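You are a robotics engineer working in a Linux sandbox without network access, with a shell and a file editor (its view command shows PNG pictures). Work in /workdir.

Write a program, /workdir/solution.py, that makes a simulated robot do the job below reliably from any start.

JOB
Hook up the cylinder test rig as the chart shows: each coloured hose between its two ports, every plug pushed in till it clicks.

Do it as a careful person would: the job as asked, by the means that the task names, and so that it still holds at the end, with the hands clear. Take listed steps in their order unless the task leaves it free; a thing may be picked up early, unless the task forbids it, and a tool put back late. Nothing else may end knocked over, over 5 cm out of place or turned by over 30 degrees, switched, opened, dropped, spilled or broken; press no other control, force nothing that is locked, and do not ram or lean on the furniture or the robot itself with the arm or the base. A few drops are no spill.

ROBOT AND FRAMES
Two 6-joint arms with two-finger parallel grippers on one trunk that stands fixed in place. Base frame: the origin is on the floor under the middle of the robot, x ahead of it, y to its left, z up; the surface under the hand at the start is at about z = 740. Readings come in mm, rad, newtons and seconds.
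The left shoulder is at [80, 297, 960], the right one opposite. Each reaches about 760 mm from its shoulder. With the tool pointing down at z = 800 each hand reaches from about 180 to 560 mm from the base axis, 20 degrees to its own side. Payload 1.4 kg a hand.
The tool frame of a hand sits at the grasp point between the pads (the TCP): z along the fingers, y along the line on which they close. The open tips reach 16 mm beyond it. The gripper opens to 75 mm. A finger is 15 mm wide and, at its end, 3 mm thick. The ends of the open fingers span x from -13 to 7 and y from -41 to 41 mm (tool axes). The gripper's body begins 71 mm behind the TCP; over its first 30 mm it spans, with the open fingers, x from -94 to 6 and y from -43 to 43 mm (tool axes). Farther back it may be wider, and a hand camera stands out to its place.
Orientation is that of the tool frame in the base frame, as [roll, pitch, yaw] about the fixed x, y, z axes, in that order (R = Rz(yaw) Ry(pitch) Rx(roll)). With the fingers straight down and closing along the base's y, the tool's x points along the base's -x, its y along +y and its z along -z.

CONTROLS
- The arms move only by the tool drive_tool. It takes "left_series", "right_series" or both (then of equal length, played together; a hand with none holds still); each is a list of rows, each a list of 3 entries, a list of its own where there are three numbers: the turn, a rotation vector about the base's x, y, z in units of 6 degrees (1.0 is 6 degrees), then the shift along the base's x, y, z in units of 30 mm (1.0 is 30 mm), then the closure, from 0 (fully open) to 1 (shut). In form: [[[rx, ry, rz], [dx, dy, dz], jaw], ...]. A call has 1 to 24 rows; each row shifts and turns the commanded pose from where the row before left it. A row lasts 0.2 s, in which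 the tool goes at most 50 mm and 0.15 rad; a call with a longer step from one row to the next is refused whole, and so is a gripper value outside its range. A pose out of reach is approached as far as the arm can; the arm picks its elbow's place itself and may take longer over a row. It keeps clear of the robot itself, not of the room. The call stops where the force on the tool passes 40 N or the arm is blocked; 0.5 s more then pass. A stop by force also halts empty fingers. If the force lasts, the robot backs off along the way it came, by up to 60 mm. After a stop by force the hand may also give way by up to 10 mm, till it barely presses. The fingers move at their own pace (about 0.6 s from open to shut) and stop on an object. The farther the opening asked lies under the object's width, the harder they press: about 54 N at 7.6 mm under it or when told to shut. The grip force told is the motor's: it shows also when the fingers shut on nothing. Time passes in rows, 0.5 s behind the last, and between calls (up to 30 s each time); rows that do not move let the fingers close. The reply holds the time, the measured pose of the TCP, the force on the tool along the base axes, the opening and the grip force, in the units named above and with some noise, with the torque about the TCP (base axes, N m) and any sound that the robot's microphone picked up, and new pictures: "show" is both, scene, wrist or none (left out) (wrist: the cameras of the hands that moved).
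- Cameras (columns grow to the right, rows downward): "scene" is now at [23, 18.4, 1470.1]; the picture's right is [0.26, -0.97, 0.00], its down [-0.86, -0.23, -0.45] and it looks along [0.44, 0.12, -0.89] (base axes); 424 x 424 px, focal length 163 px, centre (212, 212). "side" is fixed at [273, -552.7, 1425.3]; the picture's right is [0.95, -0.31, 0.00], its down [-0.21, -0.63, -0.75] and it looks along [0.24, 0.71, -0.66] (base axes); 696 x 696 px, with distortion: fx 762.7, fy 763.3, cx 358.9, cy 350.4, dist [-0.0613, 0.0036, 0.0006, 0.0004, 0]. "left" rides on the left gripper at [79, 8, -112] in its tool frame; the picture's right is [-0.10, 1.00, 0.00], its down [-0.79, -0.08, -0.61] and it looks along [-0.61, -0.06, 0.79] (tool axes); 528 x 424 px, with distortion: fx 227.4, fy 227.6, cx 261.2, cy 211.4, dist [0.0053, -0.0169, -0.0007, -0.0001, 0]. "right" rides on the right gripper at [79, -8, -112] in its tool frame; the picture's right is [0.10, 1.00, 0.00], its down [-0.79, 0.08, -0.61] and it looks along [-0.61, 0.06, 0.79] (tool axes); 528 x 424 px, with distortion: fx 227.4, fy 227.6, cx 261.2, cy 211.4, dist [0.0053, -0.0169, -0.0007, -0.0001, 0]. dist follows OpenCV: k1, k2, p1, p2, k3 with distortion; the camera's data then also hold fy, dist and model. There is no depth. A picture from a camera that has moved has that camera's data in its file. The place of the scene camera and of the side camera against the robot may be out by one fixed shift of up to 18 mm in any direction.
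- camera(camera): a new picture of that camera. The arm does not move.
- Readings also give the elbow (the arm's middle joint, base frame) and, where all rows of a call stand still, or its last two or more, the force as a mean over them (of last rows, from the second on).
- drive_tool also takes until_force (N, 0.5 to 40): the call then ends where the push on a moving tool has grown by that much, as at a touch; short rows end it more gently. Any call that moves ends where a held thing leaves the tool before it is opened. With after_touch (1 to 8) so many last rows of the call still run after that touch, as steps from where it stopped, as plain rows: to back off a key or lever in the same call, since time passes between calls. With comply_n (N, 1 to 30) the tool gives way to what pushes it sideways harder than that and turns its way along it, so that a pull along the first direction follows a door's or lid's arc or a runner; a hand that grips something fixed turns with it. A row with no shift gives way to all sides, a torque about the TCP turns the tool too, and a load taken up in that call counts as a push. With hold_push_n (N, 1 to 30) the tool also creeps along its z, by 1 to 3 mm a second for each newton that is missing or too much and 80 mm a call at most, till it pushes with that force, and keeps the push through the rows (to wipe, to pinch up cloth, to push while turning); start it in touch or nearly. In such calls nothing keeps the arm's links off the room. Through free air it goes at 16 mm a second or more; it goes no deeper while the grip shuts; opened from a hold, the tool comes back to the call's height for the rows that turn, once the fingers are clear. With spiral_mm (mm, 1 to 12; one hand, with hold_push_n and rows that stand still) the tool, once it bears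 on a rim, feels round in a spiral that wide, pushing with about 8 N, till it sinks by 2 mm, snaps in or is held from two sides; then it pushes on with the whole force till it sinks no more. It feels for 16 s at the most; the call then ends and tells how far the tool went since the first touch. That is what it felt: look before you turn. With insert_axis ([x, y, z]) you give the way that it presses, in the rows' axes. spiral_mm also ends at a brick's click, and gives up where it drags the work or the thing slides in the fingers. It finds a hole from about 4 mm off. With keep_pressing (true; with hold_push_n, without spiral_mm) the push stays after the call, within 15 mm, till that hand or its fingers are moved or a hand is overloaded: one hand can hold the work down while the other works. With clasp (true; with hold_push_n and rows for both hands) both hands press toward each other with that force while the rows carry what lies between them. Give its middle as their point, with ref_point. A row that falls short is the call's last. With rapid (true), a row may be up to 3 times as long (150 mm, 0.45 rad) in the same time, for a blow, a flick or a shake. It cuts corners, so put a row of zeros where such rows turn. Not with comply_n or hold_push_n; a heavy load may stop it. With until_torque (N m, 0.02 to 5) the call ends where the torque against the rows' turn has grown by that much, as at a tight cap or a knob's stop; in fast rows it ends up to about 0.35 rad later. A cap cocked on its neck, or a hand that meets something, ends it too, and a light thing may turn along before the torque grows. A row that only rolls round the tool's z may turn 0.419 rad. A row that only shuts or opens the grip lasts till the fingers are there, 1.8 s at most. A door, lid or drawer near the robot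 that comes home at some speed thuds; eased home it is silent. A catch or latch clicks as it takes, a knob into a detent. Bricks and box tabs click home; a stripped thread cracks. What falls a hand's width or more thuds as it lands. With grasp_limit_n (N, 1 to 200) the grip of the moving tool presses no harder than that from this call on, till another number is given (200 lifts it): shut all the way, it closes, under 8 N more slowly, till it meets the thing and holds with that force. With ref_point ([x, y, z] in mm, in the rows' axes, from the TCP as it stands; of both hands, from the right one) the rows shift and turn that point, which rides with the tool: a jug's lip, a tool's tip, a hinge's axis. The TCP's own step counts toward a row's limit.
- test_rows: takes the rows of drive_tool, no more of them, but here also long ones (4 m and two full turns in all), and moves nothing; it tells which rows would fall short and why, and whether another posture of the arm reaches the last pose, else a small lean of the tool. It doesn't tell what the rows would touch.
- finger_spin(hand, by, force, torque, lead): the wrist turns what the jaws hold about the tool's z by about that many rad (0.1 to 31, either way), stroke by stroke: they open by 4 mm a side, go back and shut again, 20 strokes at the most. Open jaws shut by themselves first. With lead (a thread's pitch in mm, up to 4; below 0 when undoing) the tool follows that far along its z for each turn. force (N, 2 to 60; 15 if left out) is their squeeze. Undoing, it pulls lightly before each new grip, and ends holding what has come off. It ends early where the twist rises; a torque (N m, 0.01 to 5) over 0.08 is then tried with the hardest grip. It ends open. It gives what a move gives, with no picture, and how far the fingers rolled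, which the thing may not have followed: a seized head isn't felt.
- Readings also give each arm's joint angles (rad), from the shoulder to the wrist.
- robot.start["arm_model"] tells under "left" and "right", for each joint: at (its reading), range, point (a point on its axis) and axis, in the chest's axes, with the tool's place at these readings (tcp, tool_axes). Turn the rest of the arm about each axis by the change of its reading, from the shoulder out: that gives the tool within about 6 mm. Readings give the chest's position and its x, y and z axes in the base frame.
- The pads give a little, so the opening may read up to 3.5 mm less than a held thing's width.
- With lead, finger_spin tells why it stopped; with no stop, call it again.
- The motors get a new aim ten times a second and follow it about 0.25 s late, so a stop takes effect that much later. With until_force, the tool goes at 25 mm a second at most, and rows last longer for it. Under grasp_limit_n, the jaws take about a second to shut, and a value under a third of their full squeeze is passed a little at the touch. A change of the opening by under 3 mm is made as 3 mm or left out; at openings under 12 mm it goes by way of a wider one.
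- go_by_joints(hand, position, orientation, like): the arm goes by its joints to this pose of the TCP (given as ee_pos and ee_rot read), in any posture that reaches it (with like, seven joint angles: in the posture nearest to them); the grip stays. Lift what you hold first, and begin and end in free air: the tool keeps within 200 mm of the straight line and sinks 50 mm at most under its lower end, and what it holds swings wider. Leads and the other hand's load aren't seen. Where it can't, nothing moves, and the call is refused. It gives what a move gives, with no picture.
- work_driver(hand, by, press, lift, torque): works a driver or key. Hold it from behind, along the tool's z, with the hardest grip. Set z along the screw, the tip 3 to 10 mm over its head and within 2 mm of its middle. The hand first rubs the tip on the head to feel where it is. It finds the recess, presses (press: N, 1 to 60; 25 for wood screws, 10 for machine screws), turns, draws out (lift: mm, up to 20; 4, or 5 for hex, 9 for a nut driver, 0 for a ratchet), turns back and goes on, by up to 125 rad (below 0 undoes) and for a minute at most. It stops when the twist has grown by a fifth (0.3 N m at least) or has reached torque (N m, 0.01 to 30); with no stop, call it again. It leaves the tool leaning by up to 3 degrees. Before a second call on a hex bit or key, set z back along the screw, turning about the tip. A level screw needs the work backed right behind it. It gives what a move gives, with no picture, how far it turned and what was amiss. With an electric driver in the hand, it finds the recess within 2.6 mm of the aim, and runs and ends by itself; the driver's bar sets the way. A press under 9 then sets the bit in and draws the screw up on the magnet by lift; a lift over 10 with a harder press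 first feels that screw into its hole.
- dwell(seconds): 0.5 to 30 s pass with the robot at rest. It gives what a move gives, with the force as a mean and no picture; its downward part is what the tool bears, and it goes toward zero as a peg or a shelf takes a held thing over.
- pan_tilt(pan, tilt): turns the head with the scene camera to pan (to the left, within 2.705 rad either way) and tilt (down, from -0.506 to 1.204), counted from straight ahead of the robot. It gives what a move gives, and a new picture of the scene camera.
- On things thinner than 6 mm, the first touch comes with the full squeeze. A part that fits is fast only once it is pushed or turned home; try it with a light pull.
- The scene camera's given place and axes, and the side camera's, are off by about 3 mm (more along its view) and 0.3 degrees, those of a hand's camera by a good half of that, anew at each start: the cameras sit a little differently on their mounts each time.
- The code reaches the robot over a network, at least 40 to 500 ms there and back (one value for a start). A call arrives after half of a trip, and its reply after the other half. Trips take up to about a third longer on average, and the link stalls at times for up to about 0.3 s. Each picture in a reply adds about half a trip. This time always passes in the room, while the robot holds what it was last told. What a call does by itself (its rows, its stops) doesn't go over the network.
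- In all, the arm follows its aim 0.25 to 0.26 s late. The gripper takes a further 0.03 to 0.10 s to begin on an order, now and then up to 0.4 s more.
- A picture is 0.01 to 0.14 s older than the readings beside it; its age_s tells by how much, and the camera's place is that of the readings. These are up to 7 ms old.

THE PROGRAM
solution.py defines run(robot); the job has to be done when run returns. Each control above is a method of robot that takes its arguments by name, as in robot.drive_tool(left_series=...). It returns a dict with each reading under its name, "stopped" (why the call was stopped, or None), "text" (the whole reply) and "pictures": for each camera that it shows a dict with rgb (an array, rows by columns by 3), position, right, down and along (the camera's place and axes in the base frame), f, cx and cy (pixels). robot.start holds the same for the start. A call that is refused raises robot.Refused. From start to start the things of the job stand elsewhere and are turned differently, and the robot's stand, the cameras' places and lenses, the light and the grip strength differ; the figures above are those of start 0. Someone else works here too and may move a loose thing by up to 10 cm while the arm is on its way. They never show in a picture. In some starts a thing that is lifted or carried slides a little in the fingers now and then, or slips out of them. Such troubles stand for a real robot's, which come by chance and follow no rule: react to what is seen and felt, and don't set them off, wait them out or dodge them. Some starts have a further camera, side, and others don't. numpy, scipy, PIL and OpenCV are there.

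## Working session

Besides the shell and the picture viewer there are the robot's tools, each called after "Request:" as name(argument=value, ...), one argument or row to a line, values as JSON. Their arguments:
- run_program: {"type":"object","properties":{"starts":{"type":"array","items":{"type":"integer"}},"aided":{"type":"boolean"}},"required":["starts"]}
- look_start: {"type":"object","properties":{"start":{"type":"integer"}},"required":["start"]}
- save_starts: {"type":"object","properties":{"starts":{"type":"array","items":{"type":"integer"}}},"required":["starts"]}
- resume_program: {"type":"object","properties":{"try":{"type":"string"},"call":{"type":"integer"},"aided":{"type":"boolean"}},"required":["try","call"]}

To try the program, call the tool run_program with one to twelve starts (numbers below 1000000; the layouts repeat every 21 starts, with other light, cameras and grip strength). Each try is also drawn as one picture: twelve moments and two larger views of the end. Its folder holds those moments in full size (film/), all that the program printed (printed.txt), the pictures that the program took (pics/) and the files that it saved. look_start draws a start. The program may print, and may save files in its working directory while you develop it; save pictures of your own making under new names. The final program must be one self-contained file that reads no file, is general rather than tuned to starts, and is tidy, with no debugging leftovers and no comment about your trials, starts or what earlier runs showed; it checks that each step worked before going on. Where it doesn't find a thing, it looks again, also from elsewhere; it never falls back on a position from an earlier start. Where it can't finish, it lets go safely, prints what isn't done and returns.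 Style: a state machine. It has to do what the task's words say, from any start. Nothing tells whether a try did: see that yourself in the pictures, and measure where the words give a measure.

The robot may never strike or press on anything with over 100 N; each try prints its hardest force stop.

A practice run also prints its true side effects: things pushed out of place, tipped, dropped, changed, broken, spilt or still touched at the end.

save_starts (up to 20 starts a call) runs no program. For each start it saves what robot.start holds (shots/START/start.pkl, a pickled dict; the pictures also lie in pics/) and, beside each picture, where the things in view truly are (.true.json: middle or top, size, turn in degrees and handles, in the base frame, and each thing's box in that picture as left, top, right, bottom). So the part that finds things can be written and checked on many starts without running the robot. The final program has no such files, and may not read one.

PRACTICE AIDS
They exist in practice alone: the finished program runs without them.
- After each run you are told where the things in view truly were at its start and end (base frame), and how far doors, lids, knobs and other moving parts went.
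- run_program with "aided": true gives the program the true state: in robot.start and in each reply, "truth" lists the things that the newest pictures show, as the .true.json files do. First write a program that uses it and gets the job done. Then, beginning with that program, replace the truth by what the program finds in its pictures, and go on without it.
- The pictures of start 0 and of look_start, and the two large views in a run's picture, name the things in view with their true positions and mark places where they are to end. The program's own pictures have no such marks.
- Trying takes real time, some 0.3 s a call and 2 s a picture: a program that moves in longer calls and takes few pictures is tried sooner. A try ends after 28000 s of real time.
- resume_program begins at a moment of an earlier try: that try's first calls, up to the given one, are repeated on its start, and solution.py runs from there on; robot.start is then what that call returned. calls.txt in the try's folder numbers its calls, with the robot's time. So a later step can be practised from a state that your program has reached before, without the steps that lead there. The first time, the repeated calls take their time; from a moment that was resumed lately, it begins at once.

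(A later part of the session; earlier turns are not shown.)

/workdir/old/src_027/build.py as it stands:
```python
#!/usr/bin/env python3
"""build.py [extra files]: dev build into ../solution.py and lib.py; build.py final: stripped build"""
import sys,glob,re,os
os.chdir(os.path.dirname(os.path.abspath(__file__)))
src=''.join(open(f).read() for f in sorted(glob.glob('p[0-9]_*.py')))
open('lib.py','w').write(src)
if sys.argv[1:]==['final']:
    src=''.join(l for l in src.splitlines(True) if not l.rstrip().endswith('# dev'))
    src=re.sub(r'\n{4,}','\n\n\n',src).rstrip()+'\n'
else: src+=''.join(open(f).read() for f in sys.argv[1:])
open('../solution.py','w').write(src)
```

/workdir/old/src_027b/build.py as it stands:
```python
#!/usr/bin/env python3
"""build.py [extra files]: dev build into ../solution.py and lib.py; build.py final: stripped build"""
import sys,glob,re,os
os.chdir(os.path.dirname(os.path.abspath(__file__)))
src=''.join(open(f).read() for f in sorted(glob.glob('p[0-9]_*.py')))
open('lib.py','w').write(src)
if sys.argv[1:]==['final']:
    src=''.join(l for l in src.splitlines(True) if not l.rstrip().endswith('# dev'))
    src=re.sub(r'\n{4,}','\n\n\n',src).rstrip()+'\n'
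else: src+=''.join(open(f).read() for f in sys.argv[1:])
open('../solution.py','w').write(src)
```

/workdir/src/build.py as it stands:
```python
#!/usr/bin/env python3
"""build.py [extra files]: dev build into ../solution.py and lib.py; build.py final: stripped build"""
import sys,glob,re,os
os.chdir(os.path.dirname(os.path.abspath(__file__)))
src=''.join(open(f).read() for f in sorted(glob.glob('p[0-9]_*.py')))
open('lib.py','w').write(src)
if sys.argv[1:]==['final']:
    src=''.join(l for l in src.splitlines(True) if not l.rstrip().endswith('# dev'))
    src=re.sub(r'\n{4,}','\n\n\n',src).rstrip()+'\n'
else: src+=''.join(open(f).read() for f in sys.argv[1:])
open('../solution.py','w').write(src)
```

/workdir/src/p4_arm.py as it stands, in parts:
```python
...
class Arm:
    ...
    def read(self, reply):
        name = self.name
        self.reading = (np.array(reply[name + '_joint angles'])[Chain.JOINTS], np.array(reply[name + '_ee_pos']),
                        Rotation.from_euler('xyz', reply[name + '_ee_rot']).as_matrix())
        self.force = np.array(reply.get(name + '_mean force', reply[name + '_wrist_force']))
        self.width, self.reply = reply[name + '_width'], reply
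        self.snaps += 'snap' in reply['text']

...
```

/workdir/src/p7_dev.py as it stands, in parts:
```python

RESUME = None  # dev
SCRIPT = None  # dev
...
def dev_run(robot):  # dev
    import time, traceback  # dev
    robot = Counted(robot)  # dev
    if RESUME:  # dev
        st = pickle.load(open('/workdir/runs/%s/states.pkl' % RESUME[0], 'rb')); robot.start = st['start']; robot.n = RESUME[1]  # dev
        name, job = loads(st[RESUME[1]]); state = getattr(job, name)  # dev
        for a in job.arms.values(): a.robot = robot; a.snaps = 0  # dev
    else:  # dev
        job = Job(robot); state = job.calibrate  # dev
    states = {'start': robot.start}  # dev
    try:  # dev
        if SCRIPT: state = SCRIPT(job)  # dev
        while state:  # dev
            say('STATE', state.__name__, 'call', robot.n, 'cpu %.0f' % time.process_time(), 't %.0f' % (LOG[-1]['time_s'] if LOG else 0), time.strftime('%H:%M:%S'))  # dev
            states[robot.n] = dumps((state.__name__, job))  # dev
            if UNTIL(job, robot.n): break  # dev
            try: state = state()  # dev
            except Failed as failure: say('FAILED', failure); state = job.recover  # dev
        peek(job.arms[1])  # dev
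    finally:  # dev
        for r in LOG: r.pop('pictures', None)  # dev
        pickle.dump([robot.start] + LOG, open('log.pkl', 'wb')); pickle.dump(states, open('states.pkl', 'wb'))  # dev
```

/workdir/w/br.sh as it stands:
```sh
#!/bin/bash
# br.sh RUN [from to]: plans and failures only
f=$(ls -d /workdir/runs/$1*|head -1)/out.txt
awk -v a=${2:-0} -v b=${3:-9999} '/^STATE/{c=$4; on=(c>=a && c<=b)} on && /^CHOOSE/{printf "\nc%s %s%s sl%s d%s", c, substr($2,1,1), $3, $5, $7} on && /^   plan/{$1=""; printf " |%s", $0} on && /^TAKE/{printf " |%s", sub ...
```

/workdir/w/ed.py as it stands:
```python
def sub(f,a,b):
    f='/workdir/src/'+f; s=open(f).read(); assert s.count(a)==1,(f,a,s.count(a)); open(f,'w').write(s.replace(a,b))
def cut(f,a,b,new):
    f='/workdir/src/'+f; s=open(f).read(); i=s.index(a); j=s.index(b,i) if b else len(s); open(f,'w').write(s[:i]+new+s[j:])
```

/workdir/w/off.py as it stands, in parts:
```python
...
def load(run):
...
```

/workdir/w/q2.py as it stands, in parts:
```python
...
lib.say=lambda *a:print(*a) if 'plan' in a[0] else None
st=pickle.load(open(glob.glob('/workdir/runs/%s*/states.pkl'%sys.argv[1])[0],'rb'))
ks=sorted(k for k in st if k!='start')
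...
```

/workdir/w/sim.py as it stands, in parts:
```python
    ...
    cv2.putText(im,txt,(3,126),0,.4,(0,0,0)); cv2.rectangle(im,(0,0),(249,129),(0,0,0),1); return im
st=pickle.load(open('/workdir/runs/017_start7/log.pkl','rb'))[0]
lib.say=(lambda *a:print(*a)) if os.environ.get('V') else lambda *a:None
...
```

```bash
cd /workdir/w; python3 - <<'E'
from ed import *
sub('p7_dev.py','RESUME = None  # dev','RESUMES = {}  # dev')
sub('p7_dev.py','''    if RESUME:  # dev
''','''    RESUME = min(RESUMES.items(), key=lambda kv: abs(kv[0] - robot.start['time_s']))[1] if robot.start['time_s'] > 1 else None  # dev
    if RESUME:  # dev
''')
E
cat > rs.py <<'E'
# rs.py RUN:CALL ...: sets the moments that may be resumed
import sys,glob,pickle,re,os
R={}
for a in sys.argv[1:]:
    run,c=a.split(':'); d=glob.glob('/workdir/runs/%s*'%run)[0]
    L=pickle.load(open(d+'/log.pkl','rb'))[1:]
    R[[r['time_s'] for r in L if r.get('n')==int(c)][0]]=(os.path.basename(d),int(c))
f='/workdir/src/p7_dev.py'; s=open(f).read(); open(f,'w').write(re.sub(r'RESUMES = .*  # dev','RESUMES = %r  # dev'%R,s)); print(R)
os.system('/workdir/src/build.py')
E
python3 rs.py 027_start139:407 027_start130:494 027_start154:179
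```

```text
{706.1: ('027_start139', 407), 922.2: ('027_start130', 494), 330.4: ('027_start154', 179)}
```

Request:
resume_program(
  try="027_start139",
  call=407,
)

```text
start 139: the program ran to its end; ended at 845 s after 80 calls; force stops 0; side effects: none; picture: runs/028_start139/film.png
truly, at the start (base frame, mm): red air hose middle [314.0, 106.0, 744.0]; red hose plug middle [278.0, 258.0, 747.0], turned 13.0 degrees; red hose plug middle [349.0, -45.0, 747.0], turned 15.0 degrees; yellow air hose middle [454.0, 21.0, 744.0]; yellow hose plug middle [470.0, 176.0, 747.0], turned -6.0 degrees; yellow hose plug middle [438.0, -134.0, 747.0], turned 173.0 degrees; green air hose middle [242.0, 98.0, 744.0]; green hose plug middle [234.0, 254.0, 747.0], turned -179.0 degrees; green hose plug middle [250.0, -58.0, 747.0], turned 3.0 degrees; blue air hose middle [349.0, 81.0, 744.0]; blue hose plug middle [324.0, 301.0, 747.0], turned 6.0 degrees; blue hose plug middle [373.0, -138.0, 747.0], turned 6.0 degrees; steel tyre middle [403.0, -320.0, 752.0], turned -90.0 degrees; teal mailer right inner wall middle [333.0, 456.0, 741.0], turned to 0.0 degrees (shut 90.0, open 0.0); teal mailer right wall top middle [333.0, 485.0, 741.0], turned to 0.0 degrees (shut 90.0, open 0.0); flanged inner race middle [348.0, -400.0, 758.0], turned -90.0 degrees
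truly, at the end (base frame, mm): red air hose middle [385.0, 274.0, 774.0]; red hose plug middle [469.0, 310.0, 782.0], turned -92.0 degrees; red hose plug middle [469.0, 230.0, 782.0], turned 53.0 degrees; yellow air hose middle [384.0, 133.0, 778.0]; yellow hose plug middle [469.0, 175.0, 782.0], turned 90.0 degrees; yellow hose plug middle [469.0, 95.0, 782.0], turned 91.0 degrees; green air hose middle [385.0, -35.0, 774.0]; green hose plug middle [469.0, -1.0, 782.0], turned 92.0 degrees; green hose plug middle [469.0, -81.0, 782.0], turned 86.0 degrees; blue air hose middle [366.0, -62.0, 763.0]; blue hose plug middle [469.0, 47.0, 782.0], turned 98.0 degrees; blue hose plug middle [469.0, -181.0, 782.0], turned -79.0 degrees; teal mailer right outer wall middle [333.0, 515.0, 741.0], turned to -0.0 degrees (shut 90.0, open 0.0); teal mailer right front ear middle [251.0, 520.0, 741.0], turned to -0.0 degrees (shut 90.0, open 0.0); teal mailer right wall top middle [333.0, 485.0, 741.0], turned to 0.0 degrees (shut 90.0, open 0.0); teal mailer right inner wall middle [333.0, 456.0, 741.0], turned to 0.0 degrees (shut 90.0, open 0.0)
truly, parts that move: teal mailer right inner wall turns from 90 (shut) to 0 (open) degrees: 0 at the start, 0 to 0 on the way, 0 at the end; teal mailer right wall top turns from 90 (shut) to 0 (open) degrees: 0 at the start, 0 to 0 on the way, 0 at the end; teal mailer right outer wall turns from 90 (shut) to 0 (open) degrees: -0 at the start, -0 to -0 on the way, -0 at the end; teal mailer right front ear turns from 90 (shut) to 0 (open) degrees: -0 at the start, -0 to -0 on the way, -0 at the end; teal mailer right back ear turns from 90 (shut) to 0 (open) degrees: 0 at the start, 0 to 0 on the way, 0 at the end
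```

Request:
resume_program(
  try="027_start130",
  call=494,
)

```text
start 130: the program ran to its end; ended at 1321 s after 236 calls; force stops 0; side effects: none; picture: runs/029_start130/film.png
truly, at the start (base frame, mm): red air hose middle [234.0, 77.0, 744.0]; red hose plug middle [270.0, 229.0, 747.0], turned -13.0 degrees; red hose plug middle [199.0, -75.0, 747.0], turned -12.0 degrees; yellow air hose middle [415.0, 101.0, 744.0]; yellow hose plug middle [417.0, 256.0, 747.0], turned -1.0 degrees; yellow hose plug middle [413.0, -56.0, 747.0], turned 179.0 degrees; green air hose middle [266.0, -59.0, 744.0]; green hose plug middle [256.0, 97.0, 747.0], turned -179.0 degrees; green hose plug middle [276.0, -214.0, 747.0], turned 4.0 degrees; blue air hose middle [347.0, 66.0, 744.0]; blue hose plug middle [377.0, 285.0, 747.0], turned -8.0 degrees; blue hose plug middle [318.0, -153.0, 747.0], turned -8.0 degrees; teal mailer right inner wall middle [283.0, 456.0, 741.0], turned to 0.0 degrees (shut 90.0, open 0.0); steel tyre middle [353.0, -320.0, 752.0], turned -90.0 degrees; teal mailer right wall top middle [283.0, 485.0, 741.0], turned to 0.0 degrees (shut 90.0, open 0.0); teal mailer right outer wall middle [283.0, 515.0, 741.0], turned to -0.0 degrees (shut 90.0, open 0.0)
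truly, at the end (base frame, mm): red air hose middle [336.0, 267.0, 778.0]; red hose plug middle [418.0, 311.0, 782.0], turned -90.0 degrees; red hose plug middle [419.0, 230.0, 782.0], turned -91.0 degrees; yellow air hose middle [334.0, 136.0, 777.0]; yellow hose plug middle [419.0, 175.0, 782.0], turned 90.0 degrees; yellow hose plug middle [419.0, 95.0, 782.0], turned 90.0 degrees; green air hose middle [334.0, -36.0, 774.0]; green hose plug middle [419.0, -1.0, 782.0], turned 91.0 degrees; green hose plug middle [419.0, -81.0, 782.0], turned -88.0 degrees; blue air hose middle [316.0, -62.0, 763.0]; blue hose plug middle [419.0, 47.0, 782.0], turned 95.0 degrees; blue hose plug middle [419.0, -181.0, 782.0], turned 84.0 degrees; teal mailer right outer wall middle [283.0, 515.0, 741.0], turned to -0.0 degrees (shut 90.0, open 0.0); teal mailer right wall top middle [283.0, 485.0, 741.0], turned to 0.0 degrees (shut 90.0, open 0.0); teal mailer right inner wall middle [283.0, 456.0, 741.0], turned to 0.0 degrees (shut 90.0, open 0.0); teal mailer right back ear middle [365.0, 521.0, 741.0], turned to 0.0 degrees (shut 90.0, open 0.0)
truly, parts that move: teal mailer right inner wall turns from 90 (shut) to 0 (open) degrees: 0 at the start, 0 to 0 on the way, 0 at the end; teal mailer right wall top turns from 90 (shut) to 0 (open) degrees: 0 at the start, 0 to 0 on the way, 0 at the end; teal mailer right outer wall turns from 90 (shut) to 0 (open) degrees: -0 at the start, -0 to -0 on the way, -0 at the end; teal mailer right back ear turns from 90 (shut) to 0 (open) degrees: 0 at the start, 0 to 0 on the way, 0 at the end; teal mailer right front ear turns from 90 (shut) to 0 (open) degrees: -0 at the start, -0 to -0 on the way, -0 at the end
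```

Request:
resume_program(
  try="027_start154",
  call=179,
)

```text
start 154: the program ran to its end; ended at 891 s after 310 calls; force stops 0; side effects: none; picture: runs/030_start154/film.png
truly, at the start (base frame, mm): red air hose middle [472.0, 47.0, 744.0]; red hose plug middle [473.0, 203.0, 747.0], turned 0.0 degrees; red hose plug middle [472.0, -109.0, 747.0], turned 2.0 degrees; yellow air hose middle [383.0, -64.0, 744.0]; yellow hose plug middle [427.0, 86.0, 747.0], turned -17.0 degrees; yellow hose plug middle [339.0, -214.0, 747.0], turned 163.0 degrees; green air hose middle [257.0, 12.0, 744.0]; green hose plug middle [283.0, 166.0, 747.0], turned 168.0 degrees; green hose plug middle [231.0, -142.0, 747.0], turned -9.0 degrees; blue air hose middle [338.0, -61.0, 744.0]; blue hose plug middle [375.0, 157.0, 747.0], turned -10.0 degrees; blue hose plug middle [300.0, -279.0, 747.0], turned -10.0 degrees; teal mailer right front ear middle [251.0, 470.0, 741.0], turned to -0.0 degrees (shut 90.0, open 0.0); teal mailer right outer wall middle [333.0, 465.0, 741.0], turned to -0.0 degrees (shut 90.0, open 0.0); teal mailer right wall top middle [333.0, 435.0, 741.0], turned to 0.0 degrees (shut 90.0, open 0.0); teal mailer right inner wall middle [333.0, 406.0, 741.0], turned to 0.0 degrees (shut 90.0, open 0.0)
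truly, at the end (base frame, mm): red air hose middle [385.0, 219.0, 778.0]; red hose plug middle [469.0, 260.0, 782.0], turned -90.0 degrees; red hose plug middle [469.0, 180.0, 782.0], turned -90.0 degrees; yellow air hose middle [385.0, 90.0, 774.0]; yellow hose plug middle [469.0, 125.0, 782.0], turned -94.0 degrees; yellow hose plug middle [469.0, 45.0, 782.0], turned 78.0 degrees; green air hose middle [384.0, -86.0, 775.0]; green hose plug middle [469.0, -51.0, 782.0], turned 92.0 degrees; green hose plug middle [469.0, -131.0, 782.0], turned 89.0 degrees; blue air hose middle [366.0, -123.0, 770.0]; blue hose plug middle [469.0, -3.0, 782.0], turned -87.0 degrees; blue hose plug middle [469.0, -231.0, 782.0], turned -93.0 degrees; flanged inner race middle [348.0, -450.0, 758.0], turned -90.0 degrees; teal mailer right front ear middle [251.0, 470.0, 741.0], turned to -0.0 degrees (shut 90.0, open 0.0); teal mailer right outer wall middle [333.0, 465.0, 741.0], turned to -0.0 degrees (shut 90.0, open 0.0); teal mailer middle [333.0, 585.0, 741.0], turned -90.0 degrees
truly, parts that move: teal mailer right front ear turns from 90 (shut) to 0 (open) degrees: -0 at the start, -0 to -0 on the way, -0 at the end; teal mailer right outer wall turns from 90 (shut) to 0 (open) degrees: -0 at the start, -0 to -0 on the way, -0 at the end; teal mailer right wall top turns from 90 (shut) to 0 (open) degrees: 0 at the start, 0 to 0 on the way, 0 at the end; teal mailer right inner wall turns from 90 (shut) to 0 (open) degrees: 0 at the start, 0 to 0 on the way, 0 at the end; teal mailer front wall turns from 90 (shut) to 0 (open) degrees: 0 at the start, 0 to 0 on the way, 0 at the end; teal mailer right back ear turns from 90 (shut) to 0 (open) degrees: 0 at the start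, 0 to 0 on the way, 0 at the end
```

```bash
cd /workdir/w; for r in 028 029 030; do ./br.sh $r | cut -c1-140; done; python3 rs.py
```

```text
 |l yaw80 r7
c427 r1 sl59 d223 | move red [-157 191 -112] [[-176 187 -127]] cost -29 |l yaw67 r0
c447 r1 sl44 d263 | plug red [-212 81 -99] cost 4 |l yaw-99 r7
 |r yaw86 r0 !! missed the blue hose
c513 b1 sl65 d383 | move red [-183 201 -107] [[-91 195 -128]] cost -19 |l yaw72 r0
c532 b1 sl65 d382 | move blue [-188 -5 99] [[-203 -23 91]] cost -36 |r yaw100 r0
c553 b1 sl61 d374 | plug blue [-201 100 90] cost 25 |r yaw91 r-7
c591 r0 sl65 d351 | plug red [-29 202 56] cost 16 |l yaw64 r-14 SHORT
c639 r1 sl25 d292 | move red [-126 244 -160] [[-127 235 -145]] cost -15 |l yaw19 r0
c660 r1 sl44 d279 | plug red [-223 70 -117] cost 25 |l yaw-102 r-7 SHORT SHORT
 |l yaw-95 r0
c199 y1 sl40 d280 | plug yellow [-238 -50 -117] cost 23 |l yaw-125 r-21 !! the yellow plug is not seen in the fingers
c226 y1 sl36 d276 | move blue [-257 -77 57] [[-181 -145 77]] cost -31 |l yaw-123 r-7
c245 y1 sl36 d276 | plug yellow [-246 -32 -115] cost 0 |l yaw-115 r0
c284 b0 sl75 d372 | plug blue [-226 -292 -108] cost 22 |r yaw-93 r-14
c318 b1 sl71 d357 | move blue [-154 15 87] [[-216 1 92]] cost -33 |r yaw88 r0
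c337 b1 sl58 d376 | plug blue [-222 90 92] cost 0 |r yaw93 r0
c393 r0 sl90 d239 | plug red [-66 328 93] cost 0 |l yaw93 r0 SHORT
c451 r1 sl32 d287 | plug red [-265 110 -128] cost 2 |l yaw-128 r0
{}
```

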